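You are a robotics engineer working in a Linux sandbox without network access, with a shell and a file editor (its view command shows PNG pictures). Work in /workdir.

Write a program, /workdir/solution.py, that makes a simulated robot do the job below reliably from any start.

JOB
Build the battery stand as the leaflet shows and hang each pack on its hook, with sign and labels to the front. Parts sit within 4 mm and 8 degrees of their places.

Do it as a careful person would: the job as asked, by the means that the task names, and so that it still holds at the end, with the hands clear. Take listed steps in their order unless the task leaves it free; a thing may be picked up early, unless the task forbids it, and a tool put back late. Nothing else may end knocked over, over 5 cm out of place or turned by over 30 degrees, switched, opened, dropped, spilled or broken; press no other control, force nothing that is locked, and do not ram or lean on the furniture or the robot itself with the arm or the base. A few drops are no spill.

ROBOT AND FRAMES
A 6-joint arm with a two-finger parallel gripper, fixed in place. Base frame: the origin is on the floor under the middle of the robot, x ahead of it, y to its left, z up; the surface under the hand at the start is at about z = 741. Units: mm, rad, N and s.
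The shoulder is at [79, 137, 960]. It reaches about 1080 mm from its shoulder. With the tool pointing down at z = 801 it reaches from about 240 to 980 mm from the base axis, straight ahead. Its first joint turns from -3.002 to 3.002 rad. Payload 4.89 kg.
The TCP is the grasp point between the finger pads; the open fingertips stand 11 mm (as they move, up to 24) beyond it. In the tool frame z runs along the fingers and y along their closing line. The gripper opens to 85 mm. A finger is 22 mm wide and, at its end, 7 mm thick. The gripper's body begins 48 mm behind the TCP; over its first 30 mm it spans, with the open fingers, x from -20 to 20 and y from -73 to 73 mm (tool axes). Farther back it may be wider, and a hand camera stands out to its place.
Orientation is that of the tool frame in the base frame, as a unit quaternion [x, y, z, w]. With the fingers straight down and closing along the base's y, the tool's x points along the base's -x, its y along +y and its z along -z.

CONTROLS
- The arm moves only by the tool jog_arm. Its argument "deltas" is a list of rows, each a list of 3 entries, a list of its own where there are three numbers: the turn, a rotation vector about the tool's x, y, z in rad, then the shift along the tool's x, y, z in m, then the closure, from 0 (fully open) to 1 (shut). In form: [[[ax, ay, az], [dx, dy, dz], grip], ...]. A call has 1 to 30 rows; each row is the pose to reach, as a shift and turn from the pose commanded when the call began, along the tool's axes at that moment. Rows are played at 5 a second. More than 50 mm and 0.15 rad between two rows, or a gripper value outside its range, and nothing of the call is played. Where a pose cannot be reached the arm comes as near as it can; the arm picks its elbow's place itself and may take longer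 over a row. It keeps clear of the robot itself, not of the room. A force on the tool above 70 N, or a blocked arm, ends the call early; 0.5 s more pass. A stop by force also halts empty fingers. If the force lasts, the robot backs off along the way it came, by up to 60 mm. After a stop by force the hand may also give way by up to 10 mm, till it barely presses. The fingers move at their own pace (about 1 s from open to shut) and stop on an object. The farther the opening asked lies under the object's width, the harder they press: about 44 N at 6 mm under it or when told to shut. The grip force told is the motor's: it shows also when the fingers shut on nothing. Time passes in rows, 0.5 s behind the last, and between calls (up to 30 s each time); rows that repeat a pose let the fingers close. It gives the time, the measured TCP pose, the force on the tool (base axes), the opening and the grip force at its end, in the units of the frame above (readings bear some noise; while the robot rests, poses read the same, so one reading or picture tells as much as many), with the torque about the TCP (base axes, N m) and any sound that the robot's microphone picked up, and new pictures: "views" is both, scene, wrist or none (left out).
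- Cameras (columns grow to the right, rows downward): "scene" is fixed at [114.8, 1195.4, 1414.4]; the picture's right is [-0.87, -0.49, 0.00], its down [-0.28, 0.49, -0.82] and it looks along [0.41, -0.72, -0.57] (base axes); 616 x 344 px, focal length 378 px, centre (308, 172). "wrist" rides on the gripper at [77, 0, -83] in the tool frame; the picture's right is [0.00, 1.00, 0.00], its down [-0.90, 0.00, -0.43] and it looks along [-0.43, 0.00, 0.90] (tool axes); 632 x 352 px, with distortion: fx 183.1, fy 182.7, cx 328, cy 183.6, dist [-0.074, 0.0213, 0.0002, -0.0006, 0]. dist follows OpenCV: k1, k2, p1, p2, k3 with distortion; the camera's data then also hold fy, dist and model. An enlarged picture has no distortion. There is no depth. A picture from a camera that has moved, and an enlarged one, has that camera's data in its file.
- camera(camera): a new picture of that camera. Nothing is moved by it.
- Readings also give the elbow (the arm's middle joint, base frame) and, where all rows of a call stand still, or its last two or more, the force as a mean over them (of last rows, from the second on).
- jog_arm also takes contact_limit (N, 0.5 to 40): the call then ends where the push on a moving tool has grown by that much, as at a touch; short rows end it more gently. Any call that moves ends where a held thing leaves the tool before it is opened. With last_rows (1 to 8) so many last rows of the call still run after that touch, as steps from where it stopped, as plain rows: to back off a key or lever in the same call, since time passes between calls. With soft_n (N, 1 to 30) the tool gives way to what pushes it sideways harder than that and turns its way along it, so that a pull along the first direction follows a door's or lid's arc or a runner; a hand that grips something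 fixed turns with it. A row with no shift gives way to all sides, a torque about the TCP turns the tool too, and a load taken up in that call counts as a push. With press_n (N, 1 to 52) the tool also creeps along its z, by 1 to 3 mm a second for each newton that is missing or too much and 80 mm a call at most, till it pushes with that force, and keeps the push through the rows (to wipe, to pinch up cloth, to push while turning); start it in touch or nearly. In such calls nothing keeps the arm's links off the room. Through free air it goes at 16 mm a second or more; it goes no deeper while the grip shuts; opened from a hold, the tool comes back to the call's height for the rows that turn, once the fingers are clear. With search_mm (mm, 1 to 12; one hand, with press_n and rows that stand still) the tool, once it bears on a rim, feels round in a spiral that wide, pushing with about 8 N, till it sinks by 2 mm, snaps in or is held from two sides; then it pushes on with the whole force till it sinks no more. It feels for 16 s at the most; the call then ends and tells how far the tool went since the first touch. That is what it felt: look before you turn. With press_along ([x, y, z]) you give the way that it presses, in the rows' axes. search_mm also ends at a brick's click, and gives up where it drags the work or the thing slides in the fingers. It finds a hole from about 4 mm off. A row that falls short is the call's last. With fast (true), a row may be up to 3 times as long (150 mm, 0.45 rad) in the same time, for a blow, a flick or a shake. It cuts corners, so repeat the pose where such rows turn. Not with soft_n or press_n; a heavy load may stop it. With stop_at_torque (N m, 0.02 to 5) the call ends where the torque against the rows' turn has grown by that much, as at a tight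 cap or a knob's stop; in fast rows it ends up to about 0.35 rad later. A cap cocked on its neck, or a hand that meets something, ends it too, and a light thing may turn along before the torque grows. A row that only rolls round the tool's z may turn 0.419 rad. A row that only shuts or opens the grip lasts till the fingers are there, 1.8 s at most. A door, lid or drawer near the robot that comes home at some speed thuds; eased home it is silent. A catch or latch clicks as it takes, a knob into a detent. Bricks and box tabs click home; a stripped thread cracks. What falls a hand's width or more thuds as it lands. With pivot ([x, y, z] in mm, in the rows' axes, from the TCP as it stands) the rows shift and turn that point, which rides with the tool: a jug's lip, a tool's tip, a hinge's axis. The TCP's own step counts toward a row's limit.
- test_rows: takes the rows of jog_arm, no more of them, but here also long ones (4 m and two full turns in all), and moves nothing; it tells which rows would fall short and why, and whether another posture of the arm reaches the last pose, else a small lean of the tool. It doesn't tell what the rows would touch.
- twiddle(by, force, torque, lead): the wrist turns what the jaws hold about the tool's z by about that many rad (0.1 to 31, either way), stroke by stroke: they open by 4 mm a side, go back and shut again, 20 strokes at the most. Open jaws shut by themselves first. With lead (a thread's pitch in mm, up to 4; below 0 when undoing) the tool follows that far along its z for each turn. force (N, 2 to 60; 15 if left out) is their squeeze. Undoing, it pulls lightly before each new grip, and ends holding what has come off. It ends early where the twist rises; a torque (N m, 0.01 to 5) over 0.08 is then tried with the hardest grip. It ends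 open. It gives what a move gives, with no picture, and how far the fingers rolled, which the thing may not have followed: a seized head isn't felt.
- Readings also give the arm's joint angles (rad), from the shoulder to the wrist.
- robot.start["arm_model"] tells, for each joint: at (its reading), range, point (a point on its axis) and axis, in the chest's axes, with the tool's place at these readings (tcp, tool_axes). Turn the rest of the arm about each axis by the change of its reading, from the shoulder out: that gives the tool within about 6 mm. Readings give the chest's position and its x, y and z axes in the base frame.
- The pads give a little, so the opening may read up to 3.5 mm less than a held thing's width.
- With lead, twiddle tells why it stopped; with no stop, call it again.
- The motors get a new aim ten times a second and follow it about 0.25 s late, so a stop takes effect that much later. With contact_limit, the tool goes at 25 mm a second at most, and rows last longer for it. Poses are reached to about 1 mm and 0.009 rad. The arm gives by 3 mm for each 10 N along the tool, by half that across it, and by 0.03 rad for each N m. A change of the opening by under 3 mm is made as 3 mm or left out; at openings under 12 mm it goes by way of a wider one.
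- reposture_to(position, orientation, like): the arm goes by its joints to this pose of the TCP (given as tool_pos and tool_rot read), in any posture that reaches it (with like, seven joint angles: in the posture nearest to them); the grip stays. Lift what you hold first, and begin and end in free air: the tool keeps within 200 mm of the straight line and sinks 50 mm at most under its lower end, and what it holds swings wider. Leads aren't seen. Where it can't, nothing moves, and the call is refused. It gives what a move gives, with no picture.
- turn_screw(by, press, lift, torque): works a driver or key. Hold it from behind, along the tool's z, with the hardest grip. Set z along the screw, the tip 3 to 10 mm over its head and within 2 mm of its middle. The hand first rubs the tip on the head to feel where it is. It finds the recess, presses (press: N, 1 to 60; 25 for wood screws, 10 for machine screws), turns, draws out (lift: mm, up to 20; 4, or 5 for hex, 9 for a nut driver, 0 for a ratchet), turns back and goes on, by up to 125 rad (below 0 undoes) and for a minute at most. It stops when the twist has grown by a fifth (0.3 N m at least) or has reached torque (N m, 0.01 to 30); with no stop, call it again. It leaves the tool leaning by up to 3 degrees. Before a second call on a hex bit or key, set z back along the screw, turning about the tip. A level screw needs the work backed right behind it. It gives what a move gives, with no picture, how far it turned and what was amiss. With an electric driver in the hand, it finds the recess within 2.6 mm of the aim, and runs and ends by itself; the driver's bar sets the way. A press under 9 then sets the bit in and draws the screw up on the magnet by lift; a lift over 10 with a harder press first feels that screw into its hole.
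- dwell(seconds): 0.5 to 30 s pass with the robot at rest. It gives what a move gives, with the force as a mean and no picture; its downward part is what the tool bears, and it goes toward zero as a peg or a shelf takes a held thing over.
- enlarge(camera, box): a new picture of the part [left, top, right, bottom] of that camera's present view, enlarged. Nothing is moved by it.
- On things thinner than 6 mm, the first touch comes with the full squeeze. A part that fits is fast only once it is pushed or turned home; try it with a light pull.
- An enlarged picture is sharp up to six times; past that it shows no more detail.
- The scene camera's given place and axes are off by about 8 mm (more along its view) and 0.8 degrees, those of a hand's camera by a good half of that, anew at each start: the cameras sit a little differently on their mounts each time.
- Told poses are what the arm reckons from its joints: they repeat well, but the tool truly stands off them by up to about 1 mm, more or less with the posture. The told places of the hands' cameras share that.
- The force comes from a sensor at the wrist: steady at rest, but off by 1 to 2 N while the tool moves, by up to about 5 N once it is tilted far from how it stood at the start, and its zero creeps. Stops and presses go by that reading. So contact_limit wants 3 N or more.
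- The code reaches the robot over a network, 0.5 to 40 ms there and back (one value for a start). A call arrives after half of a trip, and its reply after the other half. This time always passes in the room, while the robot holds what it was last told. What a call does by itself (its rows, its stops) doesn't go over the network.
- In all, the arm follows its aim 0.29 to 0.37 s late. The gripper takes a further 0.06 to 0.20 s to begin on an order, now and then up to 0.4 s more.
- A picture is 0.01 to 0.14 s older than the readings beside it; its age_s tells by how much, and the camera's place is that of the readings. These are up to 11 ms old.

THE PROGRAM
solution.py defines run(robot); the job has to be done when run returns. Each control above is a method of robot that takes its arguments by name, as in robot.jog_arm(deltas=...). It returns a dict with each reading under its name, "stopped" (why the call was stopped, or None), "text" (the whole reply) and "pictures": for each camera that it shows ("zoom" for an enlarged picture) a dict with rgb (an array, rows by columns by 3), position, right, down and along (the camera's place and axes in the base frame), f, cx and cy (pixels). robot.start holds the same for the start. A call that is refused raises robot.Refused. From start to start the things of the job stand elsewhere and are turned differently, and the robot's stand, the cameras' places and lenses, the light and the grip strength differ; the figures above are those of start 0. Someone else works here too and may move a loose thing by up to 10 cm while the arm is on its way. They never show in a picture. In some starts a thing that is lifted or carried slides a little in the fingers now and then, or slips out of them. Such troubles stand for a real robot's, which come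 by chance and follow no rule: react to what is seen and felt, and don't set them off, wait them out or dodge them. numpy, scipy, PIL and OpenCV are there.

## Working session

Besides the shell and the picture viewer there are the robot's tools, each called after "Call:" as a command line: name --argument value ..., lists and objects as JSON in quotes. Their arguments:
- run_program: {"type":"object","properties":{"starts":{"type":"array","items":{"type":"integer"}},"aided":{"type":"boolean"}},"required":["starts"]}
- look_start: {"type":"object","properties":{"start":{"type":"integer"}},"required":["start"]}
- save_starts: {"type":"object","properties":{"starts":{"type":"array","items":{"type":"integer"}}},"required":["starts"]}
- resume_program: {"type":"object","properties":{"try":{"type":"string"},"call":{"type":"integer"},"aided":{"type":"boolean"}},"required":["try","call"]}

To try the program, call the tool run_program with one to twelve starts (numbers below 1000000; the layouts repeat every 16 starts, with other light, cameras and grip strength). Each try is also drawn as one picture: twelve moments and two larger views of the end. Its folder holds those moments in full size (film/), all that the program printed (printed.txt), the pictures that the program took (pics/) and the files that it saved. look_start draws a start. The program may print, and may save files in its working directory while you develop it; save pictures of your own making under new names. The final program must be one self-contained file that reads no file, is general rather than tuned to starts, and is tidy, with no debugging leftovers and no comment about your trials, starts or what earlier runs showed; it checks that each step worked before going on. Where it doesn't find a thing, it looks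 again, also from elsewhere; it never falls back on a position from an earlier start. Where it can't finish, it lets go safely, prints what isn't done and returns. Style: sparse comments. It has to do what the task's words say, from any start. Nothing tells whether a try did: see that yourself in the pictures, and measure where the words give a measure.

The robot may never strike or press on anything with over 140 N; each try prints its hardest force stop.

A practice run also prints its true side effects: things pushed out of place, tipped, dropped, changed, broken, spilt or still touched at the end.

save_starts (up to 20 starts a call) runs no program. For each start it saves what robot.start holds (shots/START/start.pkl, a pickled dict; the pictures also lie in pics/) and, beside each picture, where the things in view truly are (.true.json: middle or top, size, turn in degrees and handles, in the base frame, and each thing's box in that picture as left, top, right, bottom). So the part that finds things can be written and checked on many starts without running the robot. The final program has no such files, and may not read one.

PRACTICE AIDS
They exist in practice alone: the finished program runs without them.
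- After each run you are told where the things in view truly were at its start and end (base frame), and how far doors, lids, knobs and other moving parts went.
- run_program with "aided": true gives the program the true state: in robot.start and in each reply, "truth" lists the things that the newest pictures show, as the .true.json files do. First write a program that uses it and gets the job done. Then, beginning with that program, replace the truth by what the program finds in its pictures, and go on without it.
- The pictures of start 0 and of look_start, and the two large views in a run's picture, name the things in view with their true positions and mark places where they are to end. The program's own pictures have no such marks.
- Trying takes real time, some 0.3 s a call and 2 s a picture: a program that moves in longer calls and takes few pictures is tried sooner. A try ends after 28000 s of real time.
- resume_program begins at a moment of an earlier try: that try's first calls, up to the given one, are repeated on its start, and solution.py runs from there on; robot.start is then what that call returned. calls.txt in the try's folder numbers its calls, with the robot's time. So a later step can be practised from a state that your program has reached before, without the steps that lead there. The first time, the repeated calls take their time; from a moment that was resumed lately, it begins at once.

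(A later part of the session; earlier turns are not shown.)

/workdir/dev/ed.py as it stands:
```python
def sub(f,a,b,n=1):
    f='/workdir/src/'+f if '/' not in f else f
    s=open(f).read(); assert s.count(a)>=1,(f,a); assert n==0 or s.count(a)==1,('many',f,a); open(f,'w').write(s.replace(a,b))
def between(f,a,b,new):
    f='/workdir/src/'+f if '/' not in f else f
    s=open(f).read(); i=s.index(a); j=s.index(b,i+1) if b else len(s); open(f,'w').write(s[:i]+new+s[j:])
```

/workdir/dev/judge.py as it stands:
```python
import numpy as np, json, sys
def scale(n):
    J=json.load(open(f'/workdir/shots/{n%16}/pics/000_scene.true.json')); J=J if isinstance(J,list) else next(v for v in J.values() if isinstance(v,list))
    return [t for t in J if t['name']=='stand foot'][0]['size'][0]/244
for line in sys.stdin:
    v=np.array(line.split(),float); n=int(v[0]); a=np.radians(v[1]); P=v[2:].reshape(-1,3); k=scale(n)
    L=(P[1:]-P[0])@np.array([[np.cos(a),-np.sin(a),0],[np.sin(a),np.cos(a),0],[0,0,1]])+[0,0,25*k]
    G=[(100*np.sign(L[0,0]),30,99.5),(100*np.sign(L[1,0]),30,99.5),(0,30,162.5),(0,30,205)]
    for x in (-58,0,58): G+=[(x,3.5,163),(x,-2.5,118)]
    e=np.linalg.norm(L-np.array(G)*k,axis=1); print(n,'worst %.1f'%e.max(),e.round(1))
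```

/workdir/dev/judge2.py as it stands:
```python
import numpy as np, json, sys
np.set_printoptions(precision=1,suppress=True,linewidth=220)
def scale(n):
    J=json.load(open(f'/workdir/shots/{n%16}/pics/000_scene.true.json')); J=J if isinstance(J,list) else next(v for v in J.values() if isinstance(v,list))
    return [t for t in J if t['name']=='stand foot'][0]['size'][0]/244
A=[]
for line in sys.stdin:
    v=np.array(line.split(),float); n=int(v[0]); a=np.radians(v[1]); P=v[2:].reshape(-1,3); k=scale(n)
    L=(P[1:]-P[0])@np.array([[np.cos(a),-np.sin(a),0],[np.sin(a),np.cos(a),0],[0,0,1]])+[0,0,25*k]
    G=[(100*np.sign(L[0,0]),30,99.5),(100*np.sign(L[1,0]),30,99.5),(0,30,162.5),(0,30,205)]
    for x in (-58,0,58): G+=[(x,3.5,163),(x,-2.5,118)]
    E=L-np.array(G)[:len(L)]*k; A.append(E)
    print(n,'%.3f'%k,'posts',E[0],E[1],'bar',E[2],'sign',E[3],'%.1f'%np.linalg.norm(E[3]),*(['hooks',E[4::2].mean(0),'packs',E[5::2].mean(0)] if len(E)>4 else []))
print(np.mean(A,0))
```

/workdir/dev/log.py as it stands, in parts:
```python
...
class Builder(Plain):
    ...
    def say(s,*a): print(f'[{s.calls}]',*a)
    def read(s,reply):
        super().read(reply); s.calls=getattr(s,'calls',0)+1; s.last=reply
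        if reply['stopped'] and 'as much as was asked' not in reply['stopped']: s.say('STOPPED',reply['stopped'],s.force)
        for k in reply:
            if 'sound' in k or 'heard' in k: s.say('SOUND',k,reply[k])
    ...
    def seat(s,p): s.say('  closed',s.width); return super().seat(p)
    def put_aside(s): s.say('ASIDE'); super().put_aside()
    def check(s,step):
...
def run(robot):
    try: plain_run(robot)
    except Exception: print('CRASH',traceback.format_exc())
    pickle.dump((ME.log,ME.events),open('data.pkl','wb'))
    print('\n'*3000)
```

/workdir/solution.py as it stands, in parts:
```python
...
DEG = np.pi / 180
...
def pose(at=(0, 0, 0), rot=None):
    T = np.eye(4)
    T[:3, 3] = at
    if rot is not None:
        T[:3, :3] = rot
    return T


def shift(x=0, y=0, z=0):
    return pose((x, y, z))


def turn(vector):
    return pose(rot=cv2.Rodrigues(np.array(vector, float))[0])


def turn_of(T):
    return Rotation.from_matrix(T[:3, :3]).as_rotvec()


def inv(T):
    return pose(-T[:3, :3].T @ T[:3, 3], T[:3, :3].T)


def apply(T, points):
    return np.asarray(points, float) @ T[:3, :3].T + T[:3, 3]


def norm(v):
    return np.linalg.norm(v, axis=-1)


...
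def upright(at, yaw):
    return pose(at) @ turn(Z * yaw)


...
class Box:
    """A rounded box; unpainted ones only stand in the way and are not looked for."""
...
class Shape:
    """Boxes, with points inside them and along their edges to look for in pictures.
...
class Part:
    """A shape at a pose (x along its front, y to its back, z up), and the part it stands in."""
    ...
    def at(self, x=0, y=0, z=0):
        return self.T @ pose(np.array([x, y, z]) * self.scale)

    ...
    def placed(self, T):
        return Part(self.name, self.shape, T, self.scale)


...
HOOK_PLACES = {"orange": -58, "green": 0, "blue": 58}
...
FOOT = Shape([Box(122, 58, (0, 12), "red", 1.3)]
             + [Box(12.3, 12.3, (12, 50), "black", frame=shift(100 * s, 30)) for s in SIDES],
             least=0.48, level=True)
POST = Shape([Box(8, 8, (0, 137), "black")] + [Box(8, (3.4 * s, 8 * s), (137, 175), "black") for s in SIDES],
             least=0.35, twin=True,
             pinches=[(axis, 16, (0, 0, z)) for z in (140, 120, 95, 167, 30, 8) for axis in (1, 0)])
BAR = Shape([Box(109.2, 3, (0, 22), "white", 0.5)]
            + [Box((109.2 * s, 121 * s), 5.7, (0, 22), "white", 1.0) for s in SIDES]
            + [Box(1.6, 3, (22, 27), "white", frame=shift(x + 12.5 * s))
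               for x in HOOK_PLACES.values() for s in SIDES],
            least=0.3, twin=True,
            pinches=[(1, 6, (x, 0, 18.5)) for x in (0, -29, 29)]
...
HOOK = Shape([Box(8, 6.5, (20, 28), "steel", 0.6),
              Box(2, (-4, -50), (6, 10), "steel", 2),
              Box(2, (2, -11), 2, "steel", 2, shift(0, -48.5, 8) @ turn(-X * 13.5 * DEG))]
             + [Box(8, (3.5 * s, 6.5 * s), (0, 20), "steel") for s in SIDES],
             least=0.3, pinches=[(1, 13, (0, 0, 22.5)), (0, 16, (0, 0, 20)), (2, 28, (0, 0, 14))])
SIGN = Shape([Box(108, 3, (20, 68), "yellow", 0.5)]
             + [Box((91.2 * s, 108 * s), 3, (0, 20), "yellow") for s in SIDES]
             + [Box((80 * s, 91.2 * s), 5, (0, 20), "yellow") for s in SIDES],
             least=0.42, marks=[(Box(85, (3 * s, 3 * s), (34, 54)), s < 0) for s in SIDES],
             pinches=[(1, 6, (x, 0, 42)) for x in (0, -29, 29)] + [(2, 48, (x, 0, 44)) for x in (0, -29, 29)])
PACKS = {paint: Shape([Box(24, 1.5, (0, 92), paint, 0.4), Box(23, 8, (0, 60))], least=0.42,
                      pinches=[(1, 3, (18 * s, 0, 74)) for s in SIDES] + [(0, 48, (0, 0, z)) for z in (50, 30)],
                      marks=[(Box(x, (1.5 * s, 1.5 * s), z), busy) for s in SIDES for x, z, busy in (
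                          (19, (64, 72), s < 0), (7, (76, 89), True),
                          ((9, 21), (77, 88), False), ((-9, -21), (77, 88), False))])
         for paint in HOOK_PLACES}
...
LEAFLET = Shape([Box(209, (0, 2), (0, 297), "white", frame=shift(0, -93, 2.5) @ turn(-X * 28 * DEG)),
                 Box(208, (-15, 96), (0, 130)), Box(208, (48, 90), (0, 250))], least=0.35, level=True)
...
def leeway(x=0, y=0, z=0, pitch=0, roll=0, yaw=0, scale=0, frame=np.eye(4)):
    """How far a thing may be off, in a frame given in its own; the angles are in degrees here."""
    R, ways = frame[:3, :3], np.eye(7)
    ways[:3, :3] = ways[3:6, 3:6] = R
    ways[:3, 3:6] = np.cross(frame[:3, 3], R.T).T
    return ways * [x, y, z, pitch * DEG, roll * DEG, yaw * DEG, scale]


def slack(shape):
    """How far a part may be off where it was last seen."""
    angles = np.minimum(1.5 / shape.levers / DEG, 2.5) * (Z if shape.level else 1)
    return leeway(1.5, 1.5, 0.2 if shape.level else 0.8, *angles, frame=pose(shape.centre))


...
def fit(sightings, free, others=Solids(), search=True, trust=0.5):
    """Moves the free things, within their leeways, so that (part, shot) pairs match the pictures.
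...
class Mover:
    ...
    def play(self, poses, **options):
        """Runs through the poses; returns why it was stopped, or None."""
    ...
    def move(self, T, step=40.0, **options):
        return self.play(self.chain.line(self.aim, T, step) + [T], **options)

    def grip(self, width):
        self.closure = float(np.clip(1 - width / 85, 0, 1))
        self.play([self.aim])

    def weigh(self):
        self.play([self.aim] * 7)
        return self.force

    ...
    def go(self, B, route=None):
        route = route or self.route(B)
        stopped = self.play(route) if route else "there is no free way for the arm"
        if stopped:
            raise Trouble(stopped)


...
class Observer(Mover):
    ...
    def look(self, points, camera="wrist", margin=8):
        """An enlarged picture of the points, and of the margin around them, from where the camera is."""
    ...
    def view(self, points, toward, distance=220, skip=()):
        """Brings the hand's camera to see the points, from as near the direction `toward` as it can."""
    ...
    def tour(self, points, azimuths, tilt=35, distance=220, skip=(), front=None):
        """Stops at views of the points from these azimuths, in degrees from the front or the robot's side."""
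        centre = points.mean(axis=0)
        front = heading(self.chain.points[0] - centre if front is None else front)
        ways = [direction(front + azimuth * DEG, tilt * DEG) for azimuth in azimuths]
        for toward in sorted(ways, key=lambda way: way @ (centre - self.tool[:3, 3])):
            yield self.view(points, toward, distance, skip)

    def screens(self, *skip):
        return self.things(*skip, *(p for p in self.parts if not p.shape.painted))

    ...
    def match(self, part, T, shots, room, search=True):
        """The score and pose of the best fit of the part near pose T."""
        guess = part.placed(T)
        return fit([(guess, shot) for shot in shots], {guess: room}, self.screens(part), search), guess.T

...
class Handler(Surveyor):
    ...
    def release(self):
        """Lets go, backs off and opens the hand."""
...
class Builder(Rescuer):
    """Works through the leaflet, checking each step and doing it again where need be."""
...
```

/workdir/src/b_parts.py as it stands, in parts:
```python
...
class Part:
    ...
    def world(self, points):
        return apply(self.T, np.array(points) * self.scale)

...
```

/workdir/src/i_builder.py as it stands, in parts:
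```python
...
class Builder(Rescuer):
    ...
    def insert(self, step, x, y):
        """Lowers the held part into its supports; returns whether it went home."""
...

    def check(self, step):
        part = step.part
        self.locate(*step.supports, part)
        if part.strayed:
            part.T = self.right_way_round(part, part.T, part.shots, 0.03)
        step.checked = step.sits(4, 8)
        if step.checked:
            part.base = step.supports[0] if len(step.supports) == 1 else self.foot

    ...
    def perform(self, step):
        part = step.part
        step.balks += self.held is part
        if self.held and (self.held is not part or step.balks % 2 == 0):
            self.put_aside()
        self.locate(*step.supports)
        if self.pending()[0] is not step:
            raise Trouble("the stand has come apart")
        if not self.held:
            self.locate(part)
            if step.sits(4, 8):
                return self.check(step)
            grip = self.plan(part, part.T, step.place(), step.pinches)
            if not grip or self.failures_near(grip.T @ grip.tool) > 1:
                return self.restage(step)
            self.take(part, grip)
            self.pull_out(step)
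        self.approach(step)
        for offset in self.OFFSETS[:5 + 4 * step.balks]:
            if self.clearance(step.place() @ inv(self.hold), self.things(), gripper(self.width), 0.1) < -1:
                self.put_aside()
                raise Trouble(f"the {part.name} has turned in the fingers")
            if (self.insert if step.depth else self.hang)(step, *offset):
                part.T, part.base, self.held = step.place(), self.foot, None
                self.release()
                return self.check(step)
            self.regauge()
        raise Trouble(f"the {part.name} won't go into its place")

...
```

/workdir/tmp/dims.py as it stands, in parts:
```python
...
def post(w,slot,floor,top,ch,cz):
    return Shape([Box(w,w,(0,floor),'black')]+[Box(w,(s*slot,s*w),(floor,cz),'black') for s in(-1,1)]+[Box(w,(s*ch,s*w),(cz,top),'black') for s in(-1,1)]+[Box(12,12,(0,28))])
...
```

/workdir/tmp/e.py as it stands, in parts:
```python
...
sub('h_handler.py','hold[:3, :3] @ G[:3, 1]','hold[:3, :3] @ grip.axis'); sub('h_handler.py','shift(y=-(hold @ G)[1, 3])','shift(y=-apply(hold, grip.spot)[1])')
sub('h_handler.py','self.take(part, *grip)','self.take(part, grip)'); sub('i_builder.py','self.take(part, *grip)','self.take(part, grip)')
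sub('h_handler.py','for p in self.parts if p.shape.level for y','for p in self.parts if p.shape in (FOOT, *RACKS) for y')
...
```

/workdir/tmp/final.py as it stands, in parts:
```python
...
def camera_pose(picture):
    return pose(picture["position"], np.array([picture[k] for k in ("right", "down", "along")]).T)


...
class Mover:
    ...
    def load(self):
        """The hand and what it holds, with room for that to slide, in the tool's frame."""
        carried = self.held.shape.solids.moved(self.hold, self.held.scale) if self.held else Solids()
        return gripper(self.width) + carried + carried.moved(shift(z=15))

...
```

```bash
cd /workdir && cat > dev/side.py <<'E'


np.set_printoptions(precision=2,suppress=True,linewidth=200)
def run(robot):
    robot.start['pictures']={c:robot.camera(camera=c)['pictures'][c] for c in ('wrist','scene')}
    b = Builder(robot); b.closure=1.0
    k=K
    foot = Part("foot", FOOT, upright(np.array(AT)-25*k*Z, YAW*DEG), k)
    posts=[Part('post',POST,foot.at(x,29.5,12),k) for x in (-100,100)]
    bar=Part('bar',BAR,foot.at(0,29,149),k); sign=Part('sign',SIGN,foot.at(0,28,171),k)
    extra=[Part('hook',HOOK,foot.at(x,29,151),k) for x in (-58,0,58)]+[Part('pack',PACKS[c],foot.at(x,-2.5,72),k) for c,x in HOOK_PLACES.items()]
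    b.parts += [foot,*posts,bar,sign]+extra
    home=b.aim.copy(); R=foot.T[:3,:3]
    def truth():
        tr=robot.enlarge(camera='scene',box=[0,0,616,344])['truth']
        for t in tr:
            if t['name'] in ('forked post','cross bar','header sign','stand foot'): print('   ',t['name'][-4:],((np.array(t['centre'])-AT)@R-[0,30*k*(t['name']!='stand foot'),0])[:2],t['tilt'],end='')
        print()
    first=[True]
    def probe(name):
        print(name); b.release(); truth()
        robot.dwell(seconds=30); robot.dwell(seconds=30); truth()
        parts=[foot,*posts,bar,sign]; pts=np.vstack([p.corners for p in parts])
        views=[[b.look(p.corners,margin=14) for p in parts] for _ in b.tour(pts,(-65,65),40,skip=parts,front=-R[:,1])]
        m=b.mounts['wrist']
        if first:
            first.pop()
            for _ in range(2): print(fit([(p,s) for v in views for p,s in zip(parts[:1],v)],{m:leeway(2,2,2,.5,.5,.5)},b.screens(foot)))
            for _ in range(2): print(fit([(p,s) for v in views for p,s in zip(parts,v)],{m:leeway(1,1,1,.3,.3,.3),**{p:slack(p.shape)*(1,1,.1,1,1,1,0) for p in parts}},b.screens(*parts)))
        for p,shots in zip(parts,zip(*views)):
            sc,T=b.match(p,p.T,shots,slack(p.shape)); sc,T=b.match(p,T,shots,slack(p.shape))
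            print('  fit',p.name,'%.2f'%sc,(p.placed(T).centre-foot.centre)@foot.T[:3,:3]-[0,30*k*(p is not foot),0],turn_of(inv(foot.T)@T)/DEG)
    def regrip():
        b.grip(20); b.go(home@shift(z=-70)); b.move(home,5); b.grip(0); b.play([b.aim]*2)
    def to(y,z=0):
        b.move(pose(R@[0,y,z])@home,1.5); print('   to',y,z,b.weigh()@R,(b.tool-home)[:3,3]@R)
    print(b.weigh()@R); truth()
    EXPERIMENT(to,probe,regrip,truth)
K=0.996; AT=(412,454,766); YAW=-58
def EXPERIMENT(to,probe,regrip,truth):
    probe('baseline')
    regrip(); to(-1.5); probe('forward')
    regrip(); to(3); to(6); truth(); to(2); truth(); probe('back')
E
cat src/*.py dev/side.py > solution.py
```

```text
(no output)
```

Call:
resume_program --try "033_start1012" --call 544 --aided true

```text
start 1012: the program ran to its end; ended at 1108 s after 89 calls; force stops 0; side effects: none; picture: runs/035_start1012/film.png
truly, at the start (base frame, mm): stand foot middle [412.0, 454.0, 766.0], turned -58.0 degrees; forked post middle [262.0, 787.0, 836.0], turned -47.0 degrees; forked post middle [330.0, 714.0, 836.0], turned -47.0 degrees; cross bar middle [207.0, 668.0, 762.0], turned -47.0 degrees; header sign middle [252.0, 710.0, 783.0], turned -47.0 degrees; display hook middle [594.0, 304.0, 776.0], turned -44.0 degrees; battery pack middle [716.0, 319.0, 795.0], turned -44.0 degrees; display hook middle [650.0, 250.0, 776.0], turned -44.0 degrees; battery pack middle [772.0, 265.0, 795.0], turned -44.0 degrees; display hook middle [705.0, 196.0, 776.0], turned -44.0 degrees; battery pack middle [660.0, 373.0, 795.0], turned -44.0 degrees; frame parts board middle [252.0, 710.0, 759.0], turned -47.0 degrees
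truly, at the end (base frame, mm): stand foot middle [412.0, 454.0, 766.0], turned -58.0 degrees; forked post middle [490.0, 385.0, 840.0], turned -58.0 degrees; forked post middle [384.0, 554.0, 840.0], turned -58.0 degrees; cross bar middle [436.0, 469.0, 903.0], turned -58.0 degrees; header sign middle [435.0, 469.0, 945.0], turned -58.0 degrees; display hook middle [384.0, 504.0, 903.0], turned -58.0 degrees; battery pack middle [380.0, 502.0, 859.0], turned -58.0 degrees; display hook middle [414.0, 455.0, 903.0], turned -58.0 degrees; battery pack middle [411.0, 453.0, 859.0], turned -58.0 degrees; display hook middle [445.0, 406.0, 903.0], turned -58.0 degrees; battery pack middle [442.0, 404.0, 859.0], turned -58.0 degrees; frame parts board middle [252.0, 710.0, 759.0], turned -47.0 degrees; stand leaflet middle [443.0, 824.0, 873.0], turned -46.0 degrees
[0.35 0.11 1.46]
    foot [0. 0.] 0    post [99.85 -0.3 ] 1    post [-99.64  -0.63] 1     bar [-0.   -1.58] 2    sign [-0.   -1.58] 0
baseline
    foot [0. 0.] 0    post [99.85 -0.3 ] 1    post [-100.17   -1.48] 1     bar [-0.   -1.58] 3    sign [-0.21 -3.8 ] 3
    foot [0. 0.] 0    post [99.85 -0.3 ] 1    post [-100.17   -1.48] 1     bar [-0.   -1.58] 3    sign [-0.21 -3.8 ] 3
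0.7396081390904512
0.7388249966965539
0.4934255129479627
0.49633862546019075
  fit foot 0.73 [ 0.01  0.01 -0.1 ] [0. 0. 0.]
  fit post 0.73 [-100.46   -0.43   74.76] [ 0.24  0.03 -0.1 ]
  fit post 0.67 [100.27  -1.06  72.55] [ 0.74  0.3  -0.31]
  fit bar 0.45 [ -1.56  -0.25 136.42] [ 0.35 -0.13  0.41]
  fit sign 0.60 [ -0.91  -1.47 180.26] [ 1.99 -0.07  0.18]
   to -1.5 0 [-0.23  0.77  1.39] [ 0.52 -0.68  0.3 ]
forward
    foot [0. 0.] 0    post [99.85 -0.3 ] 1    post [-99.64  -0.63] 1     bar [-0.   -1.58] 3    sign [-1.06 -3.27] 2
    foot [0. 0.] 0    post [99.85 -0.3 ] 1    post [-99.64  -0.63] 1     bar [-0.   -1.58] 3    sign [-1.06 -3.27] 2
  fit foot 0.72 [ 0.02  0.14 -0.18] [ 0.    0.   -0.04]
  fit post 0.73 [-100.14   -0.21   74.5 ] [ 0.23 -0.05 -0.17]
  fit post 0.66 [100.62  -1.    72.49] [ 0.76  0.27 -0.33]
  fit bar 0.44 [ -1.33  -0.14 136.27] [ 1.02 -0.28  0.36]
  fit sign 0.59 [ -1.29  -1.02 180.21] [ 1.29 -0.01  0.18]
   to 3 0 [ 0.02 -0.16  0.91] [0.23 2.45 0.1 ]
   to 6 0 [ 0.53 -2.19  1.72] [-0.3   5.37 -0.1 ]
    foot [0. 0.] 0    post [100.06   1.93] 1    post [-99.96   0.74] 1     bar [-0.11  2.03] 1    sign [-0.43  3.4 ] 0
   to 2 0 [0.52 0.18 0.7 ] [-0.32  2.32 -0.3 ]
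    foot [0. 0.] 0    post [99.    0.23] 0    post [-99.64  -0.63] 0     bar [-0.32 -0.2 ] 2    sign [-1.17  0.33] 0
back
    foot [0. 0.] 0    post [99.85 -0.3 ] 0    post [-99.64  -0.63] 0     bar [-0.   -1.58] 2    sign [-0.53 -2.43] 2
    foot [0. 0.] 0    post [99.85 -0.3 ] 0    post [-99.64  -0.63] 0     bar [-0.   -1.58] 2    sign [-0.53 -2.43] 2
  fit foot 0.73 [-0.07  0.16 -0.11] [0.   0.   0.09]
  fit post 0.73 [-100.66    0.18   74.5 ] [-0.28 -0.03 -0.11]
  fit post 0.68 [100.27  -0.53  72.58] [ 0.26  0.24 -0.22]
  fit bar 0.45 [ -1.71   0.81 136.57] [ 0.4  -0.05  0.32]
  fit sign 0.59 [ -1.54   0.19 180.14] [ 1.52 -0.01  0.2 ]
```

```bash
cd /workdir && python - <<'E'
import sys; sys.path.insert(0,'dev')
from ed import *
sub('i_builder.py','''    def check(self, step):
''','''    def straighten(self, posts):
        """Rocks the posts upright by the held sign, since the packs have drawn them forward in their sockets."""
        sag = np.mean([post.world((0, 0, 170)) - post.world((0, 0, 19)) for post in posts], axis=0)
        plumb = shift(*-np.clip(sag[:2], -2.5, 2.5)) @ self.aim
        for T in (pose(4 * self.foot.T[:3, 1]) @ plumb, plumb):
            self.move(T, 1.5, contact_limit=6)

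    def check(self, step):
''')
sub('i_builder.py','''(step, *offset):
                part.T, part.base''','''(step, *offset):
                if part.shape is SIGN:
                    self.straighten(step.supports)
                part.T, part.base''')
sub('/workdir/dev/log.py','''    def put_aside(s)''','''    def straighten(s,posts):
        R=s.foot.T[:3,:3]; t=s.tool.copy()
        s.say('STRAIGHTEN',[(p.world((0,0,170))-p.world((0,0,19)))@R for p in posts],'sign',(s.held.centre-s.foot.world((0,30,205)))@R); super().straighten(posts); s.say('STRAIGHTENED',(s.tool-t)[:3,3]@R,s.force@R)
    def put_aside(s)''')
E
ls tmp | grep -i -E 'leaf|above' | head -20; cat dev/odd.sh; grep -n PEG src/*.py
```

```text
#!/bin/bash
# usage: odd.sh run [lines]
grep -v '^$' /workdir/runs/$1/printed.txt | sed 's/  */ /g; s/ yaw [-0-9.]*//' | cut -c1-150 | grep -E 'SHORT|SHOVE|DROP|LEFT|FAILED|MISSING|Trying|Looking|FIND|TRACK|BARRED|EXAM|Stopped|RESTAGE|ASIDE|JAM|MISSED|OFF|CRASH|STOPPED|SOUND|Error|built' | head -${2:-14}
src/c_kit.py:7:PEG = [(0, -72, 12.2), (0, -64, 11.7), (0, -48.5, 8), (0, -32.5, 8)]
src/i_builder.py:36:    def on_peg(hook, spot=PEG[-1] - 3 * Z):
src/i_builder.py:74:        for spot in PEG[2::-1]:
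src/i_builder.py:109:        poses = [step.place(spot) @ shift(3 * x, 0, 3 * z) @ inv(self.hold) for spot in PEG]
```

```bash
cd /workdir && ls tmp | head -150 | tr '\n' ' '; ls runs | head -20 | tr '\n' ' '; ls runs/001* runs/002* | head -60 | tr '\n' ' '
```

```text
a.png b.png b.py c.png cal.py dims.py e.py ends032.png ex1.pkl ex2.pkl f.txt far.png final.py g.py l.py m0.png m1.png n.txt near.png p.py pres1.pkl pres2.pkl r1.txt r1012.txt r2.txt s0big.png t.py x1 x2 002_start1 003_start0 004_start0 006_start12 007_start1 007_start12 007_start28 007_start3 008_start12 009_start0 009_start12 010_start1 010_start10 010_start11 010_start16 010_start2 010_start3 010_start4 010_start5 010_start6 runs/002_start1: pics ls: cannot access 'runs/001*': No such file or directory
```

```bash
cd /workdir && ls keep old | head -60 | tr '\n' ' '
```

```text
keep: solution_final031.py src020 src025 src031  old: src1 src2 
```

```bash
cd /workdir && cat > dev/leaf.py <<'E'


def run(robot):
    import pickle
    robot.start['pictures']={c:robot.camera(camera=c)['pictures'][c] for c in ('wrist','scene')}
    b = Builder(robot); k=.996
    foot = Part("foot", FOOT, upright((412,454,741), -58*DEG), k)
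    leaf = Part("leaflet", LEAFLET, upright((443,824,741), -46*DEG))
    b.parts += [foot, leaf, Part("zone", Shape([Box(125,60,(0,240))]), foot.T, k)]
    P = leaf.T @ shift(0,-93,2.5) @ turn(-X*28*DEG)
    out=[]
    def zz(camera,box,most=0):
        out.append(robot.enlarge(camera=camera,box=[float(v) for v in box])['pictures']['zoom'])
    b.zoom=zz
    for x in (150,50,-50,-150):
        pts=apply(P,[(x+dx,0,z) for dx in (-55,55) for z in (5,130)])
        b.view(pts,-P[:3,1],170,skip=[leaf]); b.look(pts,margin=2)
    pickle.dump((P,out),open('leaf.pkl','wb'))
E
cat src/*.py dev/leaf.py > solution.py
```

```text
(no output)
```

Call:
resume_program --try "033_start1012" --call 585

```text
start 1012: the program ran to its end; ended at 875 s after 14 calls; force stops 0; side effects: none; picture: runs/036_start1012/film.png
truly, at the start (base frame, mm): stand foot middle [412.0, 454.0, 766.0], turned -58.0 degrees; forked post middle [262.0, 787.0, 836.0], turned -47.0 degrees; forked post middle [330.0, 714.0, 836.0], turned -47.0 degrees; cross bar middle [207.0, 668.0, 762.0], turned -47.0 degrees; header sign middle [252.0, 710.0, 783.0], turned -47.0 degrees; display hook middle [594.0, 304.0, 776.0], turned -44.0 degrees; battery pack middle [716.0, 319.0, 795.0], turned -44.0 degrees; display hook middle [650.0, 250.0, 776.0], turned -44.0 degrees; battery pack middle [772.0, 265.0, 795.0], turned -44.0 degrees; display hook middle [705.0, 196.0, 776.0], turned -44.0 degrees; battery pack middle [660.0, 373.0, 795.0], turned -44.0 degrees; frame parts board middle [252.0, 710.0, 759.0], turned -47.0 degrees
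truly, at the end (base frame, mm): stand foot middle [412.0, 454.0, 766.0], turned -58.0 degrees; forked post middle [490.0, 385.0, 840.0], turned -58.0 degrees; forked post middle [383.0, 554.0, 840.0], turned -58.0 degrees; cross bar middle [436.0, 469.0, 903.0], turned -58.0 degrees; header sign middle [434.0, 468.0, 945.0], turned -58.0 degrees; display hook middle [383.0, 503.0, 903.0], turned -58.0 degrees; battery pack middle [379.0, 501.0, 859.0], turned -58.0 degrees; display hook middle [413.0, 454.0, 903.0], turned -58.0 degrees; battery pack middle [410.0, 452.0, 859.0], turned -58.0 degrees; display hook middle [444.0, 406.0, 903.0], turned -58.0 degrees; battery pack middle [441.0, 403.0, 859.0], turned -58.0 degrees; stand leaflet middle [443.0, 824.0, 873.0], turned -46.0 degrees; frame parts board middle [252.0, 710.0, 759.0], turned -47.0 degrees
```

```bash
cd /workdir && cat src/*.py > tmp/final.py && python - <<'E'
import sys,pickle; sys.path.insert(0,'tmp')
from final import *
from PIL import Image
P,out=pickle.load(open('runs/036_start1012/leaf.pkl','rb'))
ims=[]
for x0,pic in zip((150,50,-50,-150),out):
    xs,zs=np.meshgrid(np.arange(x0-80,x0+80,.2),np.arange(150,-10,-.2))
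    q=apply(inv(camera_pose(pic))@P,np.stack([xs,0*xs,zs],-1))
    uv=(q[...,:2]/q[...,2:]*pic['f']+[pic['cx']-.5,pic['cy']-.5]).astype(np.float32)
    ims.append(cv2.remap(pic['rgb'],uv,None,cv2.INTER_CUBIC))
Image.fromarray(np.vstack([np.hstack([ims[3],ims[2]]),np.hstack([ims[1],ims[0]])])).save('tmp/leaf_new.png')
E
```

```text
(no output)
```

View /workdir/tmp/leaf_new.png

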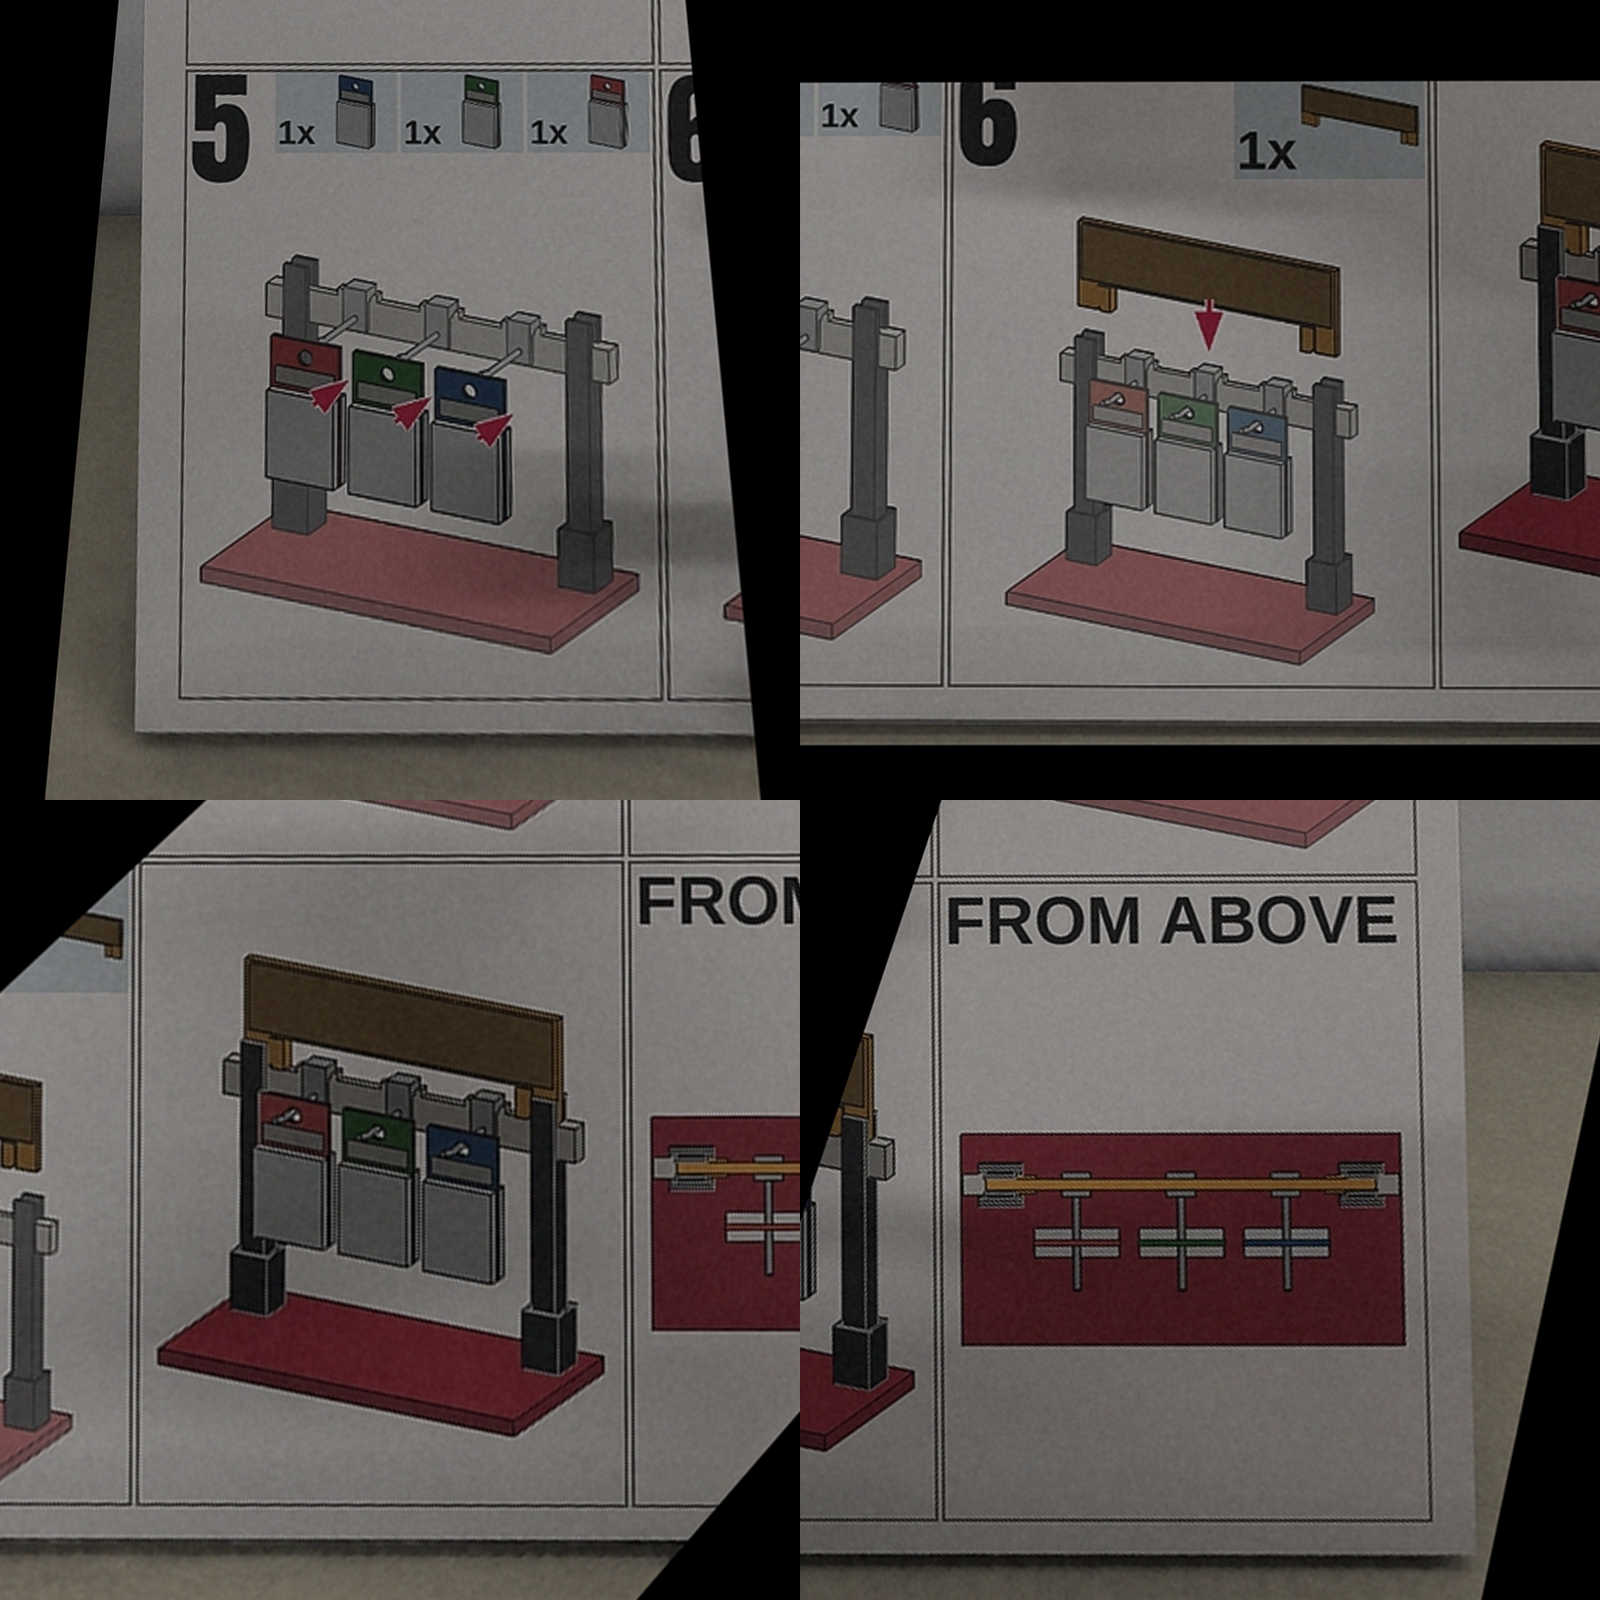

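```bash
cd /workdir && sed -i 's/(x,-2.5,118)/(x,-2,118)/' dev/judge.py dev/judge2.py && python - <<'E'
import sys; sys.path.insert(0,'dev')
from ed import *
sub('/workdir/dev/log.py','''    pickle.dump((ME.log''','''    try:
        tr=robot.enlarge(camera='scene',box=[0,0,616,344]).get('truth',[]); f=[t for t in tr if t['name']=='stand foot'][0]; k=f['size'][0]/244
        G={'forked post':[(x,30,74.5) for x in (-100,100)],'cross bar':[(0,30,137.5)],'header sign':[(0,30,180)],'display hook':[(x,3.5,138) for x in (-58,0,58)],'battery pack':[(x,-2,93) for x in (-58,0,58)]}
        for t in tr:
            if t['name'] in G:
                e=min(((np.array(t['centre'])-f['centre'])@ME.foot.T[:3,:3]-k*np.array(g) for g in G[t['name']]),key=norm); print('END',t['name'],e,'%.1f'%norm(e),t['tilt'])
    except Exception: pass
    pickle.dump((ME.log''')
E
cat src/*.py dev/log.py > solution.py; python -c "import ast;ast.parse(open('solution.py').read())"; df -h /workdir | tail -1
```

```text
/dev/vda        252G   12G   70G  15% /
```

Call:
run_program --starts '[1002,1005,1007,1008,1013,1014,1015,1003]' --aided true

```text
start 1002: the program ran to its end; ended at 771 s after 570 calls; force stops 0; side effects: none; picture: runs/037_start1002/film.png
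truly, at the start (base frame, mm): stand foot middle [483.0, 360.0, 773.0], turned -41.0 degrees; forked post middle [542.0, 703.0, 840.0], turned -94.0 degrees; forked post middle [536.0, 608.0, 840.0], turned -94.0 degrees; cross bar middle [423.0, 663.0, 769.0], turned -94.0 degrees; header sign middle [482.0, 659.0, 789.0], turned -94.0 degrees; display hook middle [489.0, 167.0, 783.0], turned -92.0 degrees; battery pack middle [579.0, 90.0, 800.0], turned -92.0 degrees; display hook middle [487.0, 93.0, 783.0], turned -92.0 degrees; battery pack middle [577.0, 16.0, 800.0], turned -92.0 degrees; display hook middle [485.0, 18.0, 783.0], turned -92.0 degrees; battery pack middle [581.0, 164.0, 800.0], turned -92.0 degrees
truly, at the end (base frame, mm): stand foot middle [485.0, 360.0, 773.0], turned -41.0 degrees; forked post middle [575.0, 319.0, 844.0], turned 139.0 degrees; forked post middle [431.0, 444.0, 844.0], turned -41.0 degrees; cross bar middle [503.0, 381.0, 904.0], turned 139.0 degrees; header sign middle [503.0, 380.0, 944.0], turned -41.0 degrees; display hook middle [445.0, 399.0, 905.0], turned -41.0 degrees; battery pack middle [442.0, 395.0, 862.0], turned -40.0 degrees; display hook middle [486.0, 363.0, 905.0], turned -41.0 degrees; battery pack middle [483.0, 359.0, 862.0], turned -41.0 degrees; display hook middle [528.0, 326.0, 905.0], turned -41.0 degrees; battery pack middle [525.0, 323.0, 862.0], turned -41.0 degrees; hook and battery board middle [527.0, 92.0, 769.0], turned -92.0 degrees

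start 1005: the program ran to its end; ended at 1045 s after 662 calls; force stops 0; side effects: none; picture: runs/037_start1005/film.png
truly, at the start (base frame, mm): stand foot middle [617.0, 316.0, 754.0], turned 176.0 degrees; forked post middle [702.0, 611.0, 820.0], turned -106.0 degrees; forked post middle [675.0, 520.0, 820.0], turned -106.0 degrees; cross bar middle [592.0, 558.0, 751.0], turned 69.0 degrees; header sign middle [634.0, 581.0, 770.0], turned -106.0 degrees; display hook middle [544.0, 112.0, 764.0], turned -99.0 degrees; battery pack middle [622.0, 26.0, 781.0], turned -99.0 degrees; display hook middle [533.0, 40.0, 764.0], turned -99.0 degrees; battery pack middle [611.0, -47.0, 781.0], turned -99.0 degrees; display hook middle [521.0, -32.0, 764.0], turned -99.0 degrees; battery pack middle [634.0, 98.0, 781.0], turned -99.0 degrees; hook and battery board middle [571.0, 34.0, 750.0], turned -99.0 degrees
truly, at the end (base frame, mm): stand foot middle [617.0, 316.0, 754.0], turned 176.0 degrees; forked post middle [709.0, 282.0, 824.0], turned 176.0 degrees; forked post middle [521.0, 295.0, 824.0], turned 176.0 degrees; cross bar middle [615.0, 289.0, 883.0], turned -4.0 degrees; header sign middle [615.0, 289.0, 923.0], turned 176.0 degrees; display hook middle [670.0, 310.0, 884.0], turned 176.0 degrees; battery pack middle [670.0, 314.0, 842.0], turned 177.0 degrees; display hook middle [615.0, 314.0, 884.0], turned 176.0 degrees; battery pack middle [616.0, 318.0, 842.0], turned 177.0 degrees; display hook middle [561.0, 317.0, 884.0], turned 176.0 degrees; battery pack middle [561.0, 321.0, 842.0], turned 177.0 degrees

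start 1007: the program ran to its end; ended at 840 s after 574 calls; force stops 0; side effects: none; picture: runs/037_start1007/film.png
truly, at the start (base frame, mm): stand foot middle [436.0, 507.0, 765.0], turned 167.0 degrees; forked post middle [545.0, 809.0, 834.0], turned -84.0 degrees; forked post middle [555.0, 712.0, 834.0], turned -84.0 degrees; cross bar middle [432.0, 748.0, 761.0], turned -84.0 degrees; header sign middle [492.0, 755.0, 781.0], turned -84.0 degrees; display hook middle [509.0, 276.0, 775.0], turned -92.0 degrees; battery pack middle [600.0, 197.0, 793.0], turned -92.0 degrees; display hook middle [507.0, 200.0, 775.0], turned -92.0 degrees; battery pack middle [598.0, 121.0, 793.0], turned -92.0 degrees; display hook middle [504.0, 124.0, 775.0], turned -92.0 degrees; battery pack middle [603.0, 273.0, 793.0], turned -92.0 degrees; hook and battery board middle [547.0, 199.0, 761.0], turned -92.0 degrees
truly, at the end (base frame, mm): stand foot middle [436.0, 507.0, 765.0], turned 167.0 degrees; forked post middle [525.0, 457.0, 838.0], turned 167.0 degrees; forked post middle [335.0, 502.0, 838.0], turned 167.0 degrees; cross bar middle [431.0, 480.0, 899.0], turned 167.0 degrees; header sign middle [431.0, 482.0, 940.0], turned 167.0 degrees; display hook middle [491.0, 493.0, 899.0], turned 167.0 degrees; battery pack middle [493.0, 496.0, 856.0], turned 167.0 degrees; display hook middle [437.0, 505.0, 899.0], turned 167.0 degrees; battery pack middle [439.0, 510.0, 856.0], turned 166.0 degrees; display hook middle [382.0, 518.0, 899.0], turned 167.0 degrees; battery pack middle [383.0, 522.0, 856.0], turned 167.0 degrees; hook and battery board middle [547.0, 199.0, 761.0], turned -92.0 degrees

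start 1008: the program ran to its end; ended at 786 s after 561 calls; force stops 0; side effects: none; picture: runs/037_start1008/film.png
truly, at the start (base frame, mm): stand foot middle [438.0, 508.0, 764.0], turned 0.0 degrees; forked post middle [547.0, 773.0, 831.0], turned -91.0 degrees; forked post middle [545.0, 679.0, 831.0], turned -91.0 degrees; cross bar middle [431.0, 728.0, 761.0], turned -91.0 degrees; header sign middle [489.0, 727.0, 780.0], turned -91.0 degrees; display hook middle [485.0, 250.0, 774.0], turned -86.0 degrees; battery pack middle [581.0, 183.0, 792.0], turned -86.0 degrees; display hook middle [491.0, 177.0, 774.0], turned -86.0 degrees; battery pack middle [587.0, 110.0, 792.0], turned -86.0 degrees; display hook middle [496.0, 103.0, 774.0], turned -86.0 degrees; battery pack middle [576.0, 257.0, 792.0], turned -86.0 degrees; hook and battery board middle [529.0, 180.0, 760.0], turned -86.0 degrees
truly, at the end (base frame, mm): stand foot middle [438.0, 508.0, 764.0], turned 0.0 degrees; forked post middle [344.0, 537.0, 834.0], turned 180.0 degrees; forked post middle [533.0, 536.0, 834.0], turned 180.0 degrees; cross bar middle [438.0, 536.0, 894.0], turned 180.0 degrees; header sign middle [438.0, 536.0, 934.0], turned 0.0 degrees; display hook middle [384.0, 511.0, 895.0], turned 0.0 degrees; battery pack middle [384.0, 507.0, 853.0], turned 0.0 degrees; display hook middle [439.0, 511.0, 895.0], turned 0.0 degrees; battery pack middle [439.0, 507.0, 853.0], turned 0.0 degrees; display hook middle [493.0, 511.0, 895.0], turned 0.0 degrees; battery pack middle [493.0, 507.0, 853.0], turned -1.0 degrees

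start 1013: the program ran to its end; ended at 860 s after 567 calls; force stops 0; side effects: none; picture: runs/037_start1013/film.png
truly, at the start (base frame, mm): stand foot middle [528.0, 340.0, 756.0], turned 80.0 degrees; forked post middle [581.0, 674.0, 823.0], turned -86.0 degrees; forked post middle [587.0, 580.0, 823.0], turned -86.0 degrees; cross bar middle [469.0, 620.0, 753.0], turned -86.0 degrees; header sign middle [527.0, 624.0, 772.0], turned -86.0 degrees; display hook middle [500.0, 131.0, 766.0], turned -89.0 degrees; battery pack middle [593.0, 60.0, 783.0], turned -89.0 degrees; display hook middle [502.0, 58.0, 766.0], turned -89.0 degrees; battery pack middle [595.0, -14.0, 783.0], turned -89.0 degrees; display hook middle [504.0, -16.0, 766.0], turned -89.0 degrees; battery pack middle [591.0, 134.0, 783.0], turned -89.0 degrees; hook and battery board middle [541.0, 59.0, 752.0], turned -89.0 degrees
truly, at the end (base frame, mm): stand foot middle [528.0, 340.0, 756.0], turned 80.0 degrees; forked post middle [485.0, 252.0, 826.0], turned -100.0 degrees; forked post middle [517.0, 438.0, 826.0], turned -100.0 degrees; cross bar middle [501.0, 345.0, 886.0], turned -100.0 degrees; header sign middle [502.0, 344.0, 926.0], turned 80.0 degrees; display hook middle [517.0, 287.0, 887.0], turned 80.0 degrees; battery pack middle [521.0, 286.0, 845.0], turned 80.0 degrees; display hook middle [526.0, 341.0, 887.0], turned 80.0 degrees; battery pack middle [531.0, 340.0, 845.0], turned 80.0 degrees; display hook middle [535.0, 395.0, 887.0], turned 80.0 degrees; battery pack middle [539.0, 395.0, 845.0], turned 79.0 degrees; hook and battery board middle [541.0, 59.0, 752.0], turned -89.0 degrees

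start 1014: the program ran to its end; ended at 865 s after 609 calls; force stops 0; side effects: none; picture: runs/037_start1014/film.png
truly, at the start (base frame, mm): stand foot middle [663.0, 211.0, 766.0], turned 23.0 degrees; forked post middle [792.0, 540.0, 835.0], turned -86.0 degrees; forked post middle [798.0, 443.0, 835.0], turned -86.0 degrees; cross bar middle [677.0, 484.0, 763.0], turned -86.0 degrees; header sign middle [737.0, 488.0, 783.0], turned -86.0 degrees; display hook middle [669.0, 6.0, 776.0], turned -94.0 degrees; battery pack middle [757.0, -76.0, 794.0], turned -94.0 degrees; display hook middle [664.0, -70.0, 776.0], turned -94.0 degrees; battery pack middle [752.0, -152.0, 794.0], turned -94.0 degrees; display hook middle [658.0, -146.0, 776.0], turned -94.0 degrees; battery pack middle [762.0, 0.0, 794.0], turned -94.0 degrees; hook and battery board middle [704.0, -73.0, 762.0], turned -94.0 degrees
truly, at the end (base frame, mm): stand foot middle [663.0, 211.0, 766.0], turned 23.0 degrees; forked post middle [563.0, 199.0, 839.0], turned -157.0 degrees; forked post middle [742.0, 274.0, 839.0], turned -157.0 degrees; cross bar middle [653.0, 236.0, 900.0], turned -157.0 degrees; header sign middle [653.0, 234.0, 941.0], turned 23.0 degrees; display hook middle [612.0, 191.0, 900.0], turned 23.0 degrees; battery pack middle [614.0, 187.0, 857.0], turned 23.0 degrees; display hook middle [663.0, 212.0, 900.0], turned 23.0 degrees; battery pack middle [665.0, 209.0, 857.0], turned 22.0 degrees; display hook middle [715.0, 234.0, 900.0], turned 23.0 degrees; battery pack middle [717.0, 231.0, 857.0], turned 23.0 degrees

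start 1015: the program ran to its end; ended at 852 s after 579 calls; force stops 0; side effects: none; picture: runs/037_start1015/film.png
truly, at the start (base frame, mm): stand foot middle [603.0, 443.0, 754.0], turned 20.0 degrees; forked post middle [669.0, 737.0, 819.0], turned -87.0 degrees; forked post middle [674.0, 645.0, 819.0], turned -87.0 degrees; cross bar middle [559.0, 685.0, 750.0], turned -87.0 degrees; header sign middle [616.0, 688.0, 769.0], turned -87.0 degrees; display hook middle [586.0, 200.0, 764.0], turned -88.0 degrees; battery pack middle [678.0, 132.0, 781.0], turned -88.0 degrees; display hook middle [589.0, 128.0, 764.0], turned -88.0 degrees; battery pack middle [681.0, 59.0, 781.0], turned -88.0 degrees; display hook middle [592.0, 56.0, 764.0], turned -88.0 degrees; battery pack middle [675.0, 204.0, 781.0], turned -88.0 degrees
truly, at the end (base frame, mm): stand foot middle [602.0, 443.0, 754.0], turned 20.0 degrees; forked post middle [505.0, 437.0, 823.0], turned -160.0 degrees; forked post middle [680.0, 500.0, 823.0], turned -160.0 degrees; cross bar middle [593.0, 468.0, 881.0], turned -160.0 degrees; header sign middle [593.0, 467.0, 921.0], turned 20.0 degrees; display hook middle [551.0, 427.0, 882.0], turned 20.0 degrees; battery pack middle [552.0, 423.0, 841.0], turned 19.0 degrees; display hook middle [601.0, 445.0, 882.0], turned 20.0 degrees; battery pack middle [602.0, 441.0, 841.0], turned 20.0 degrees; display hook middle [652.0, 463.0, 882.0], turned 20.0 degrees; battery pack middle [654.0, 460.0, 841.0], turned 20.0 degrees; hook and battery board middle [626.0, 129.0, 750.0], turned -87.0 degrees

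start 1003: the program ran to its end; ended at 1554 s after 922 calls; force stops 1, the hardest at 70 N; side effects: none; picture: runs/037_start1003/film.png
truly, at the start (base frame, mm): stand foot middle [582.0, 237.0, 760.0], turned 33.0 degrees; forked post middle [765.0, 566.0, 826.0], turned -96.0 degrees; forked post middle [755.0, 473.0, 826.0], turned -96.0 degrees; cross bar middle [631.0, 513.0, 757.0], turned 85.0 degrees; header sign middle [704.0, 525.0, 776.0], turned -96.0 degrees; display hook middle [619.0, 52.0, 770.0], turned -101.0 degrees; battery pack middle [693.0, -37.0, 787.0], turned -101.0 degrees; display hook middle [605.0, -19.0, 770.0], turned -101.0 degrees; battery pack middle [678.0, -108.0, 787.0], turned -101.0 degrees; display hook middle [591.0, -91.0, 770.0], turned -101.0 degrees; battery pack middle [707.0, 34.0, 787.0], turned -101.0 degrees; hook and battery board middle [642.0, -27.0, 757.0], turned -101.0 degrees
truly, at the end (base frame, mm): stand foot middle [582.0, 237.0, 760.0], turned 33.0 degrees; forked post middle [489.0, 209.0, 830.0], turned -147.0 degrees; forked post middle [645.0, 311.0, 830.0], turned -147.0 degrees; cross bar middle [567.0, 260.0, 888.0], turned -147.0 degrees; header sign middle [568.0, 260.0, 928.0], turned 33.0 degrees; display hook middle [535.0, 209.0, 889.0], turned 33.0 degrees; battery pack middle [538.0, 205.0, 848.0], turned 34.0 degrees; display hook middle [580.0, 239.0, 889.0], turned 33.0 degrees; battery pack middle [582.0, 236.0, 848.0], turned 33.0 degrees; display hook middle [626.0, 269.0, 889.0], turned 33.0 degrees; battery pack middle [628.0, 265.0, 848.0], turned 33.0 degrees; hook and battery board middle [643.0, -27.0, 757.0], turned -101.0 degrees
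```

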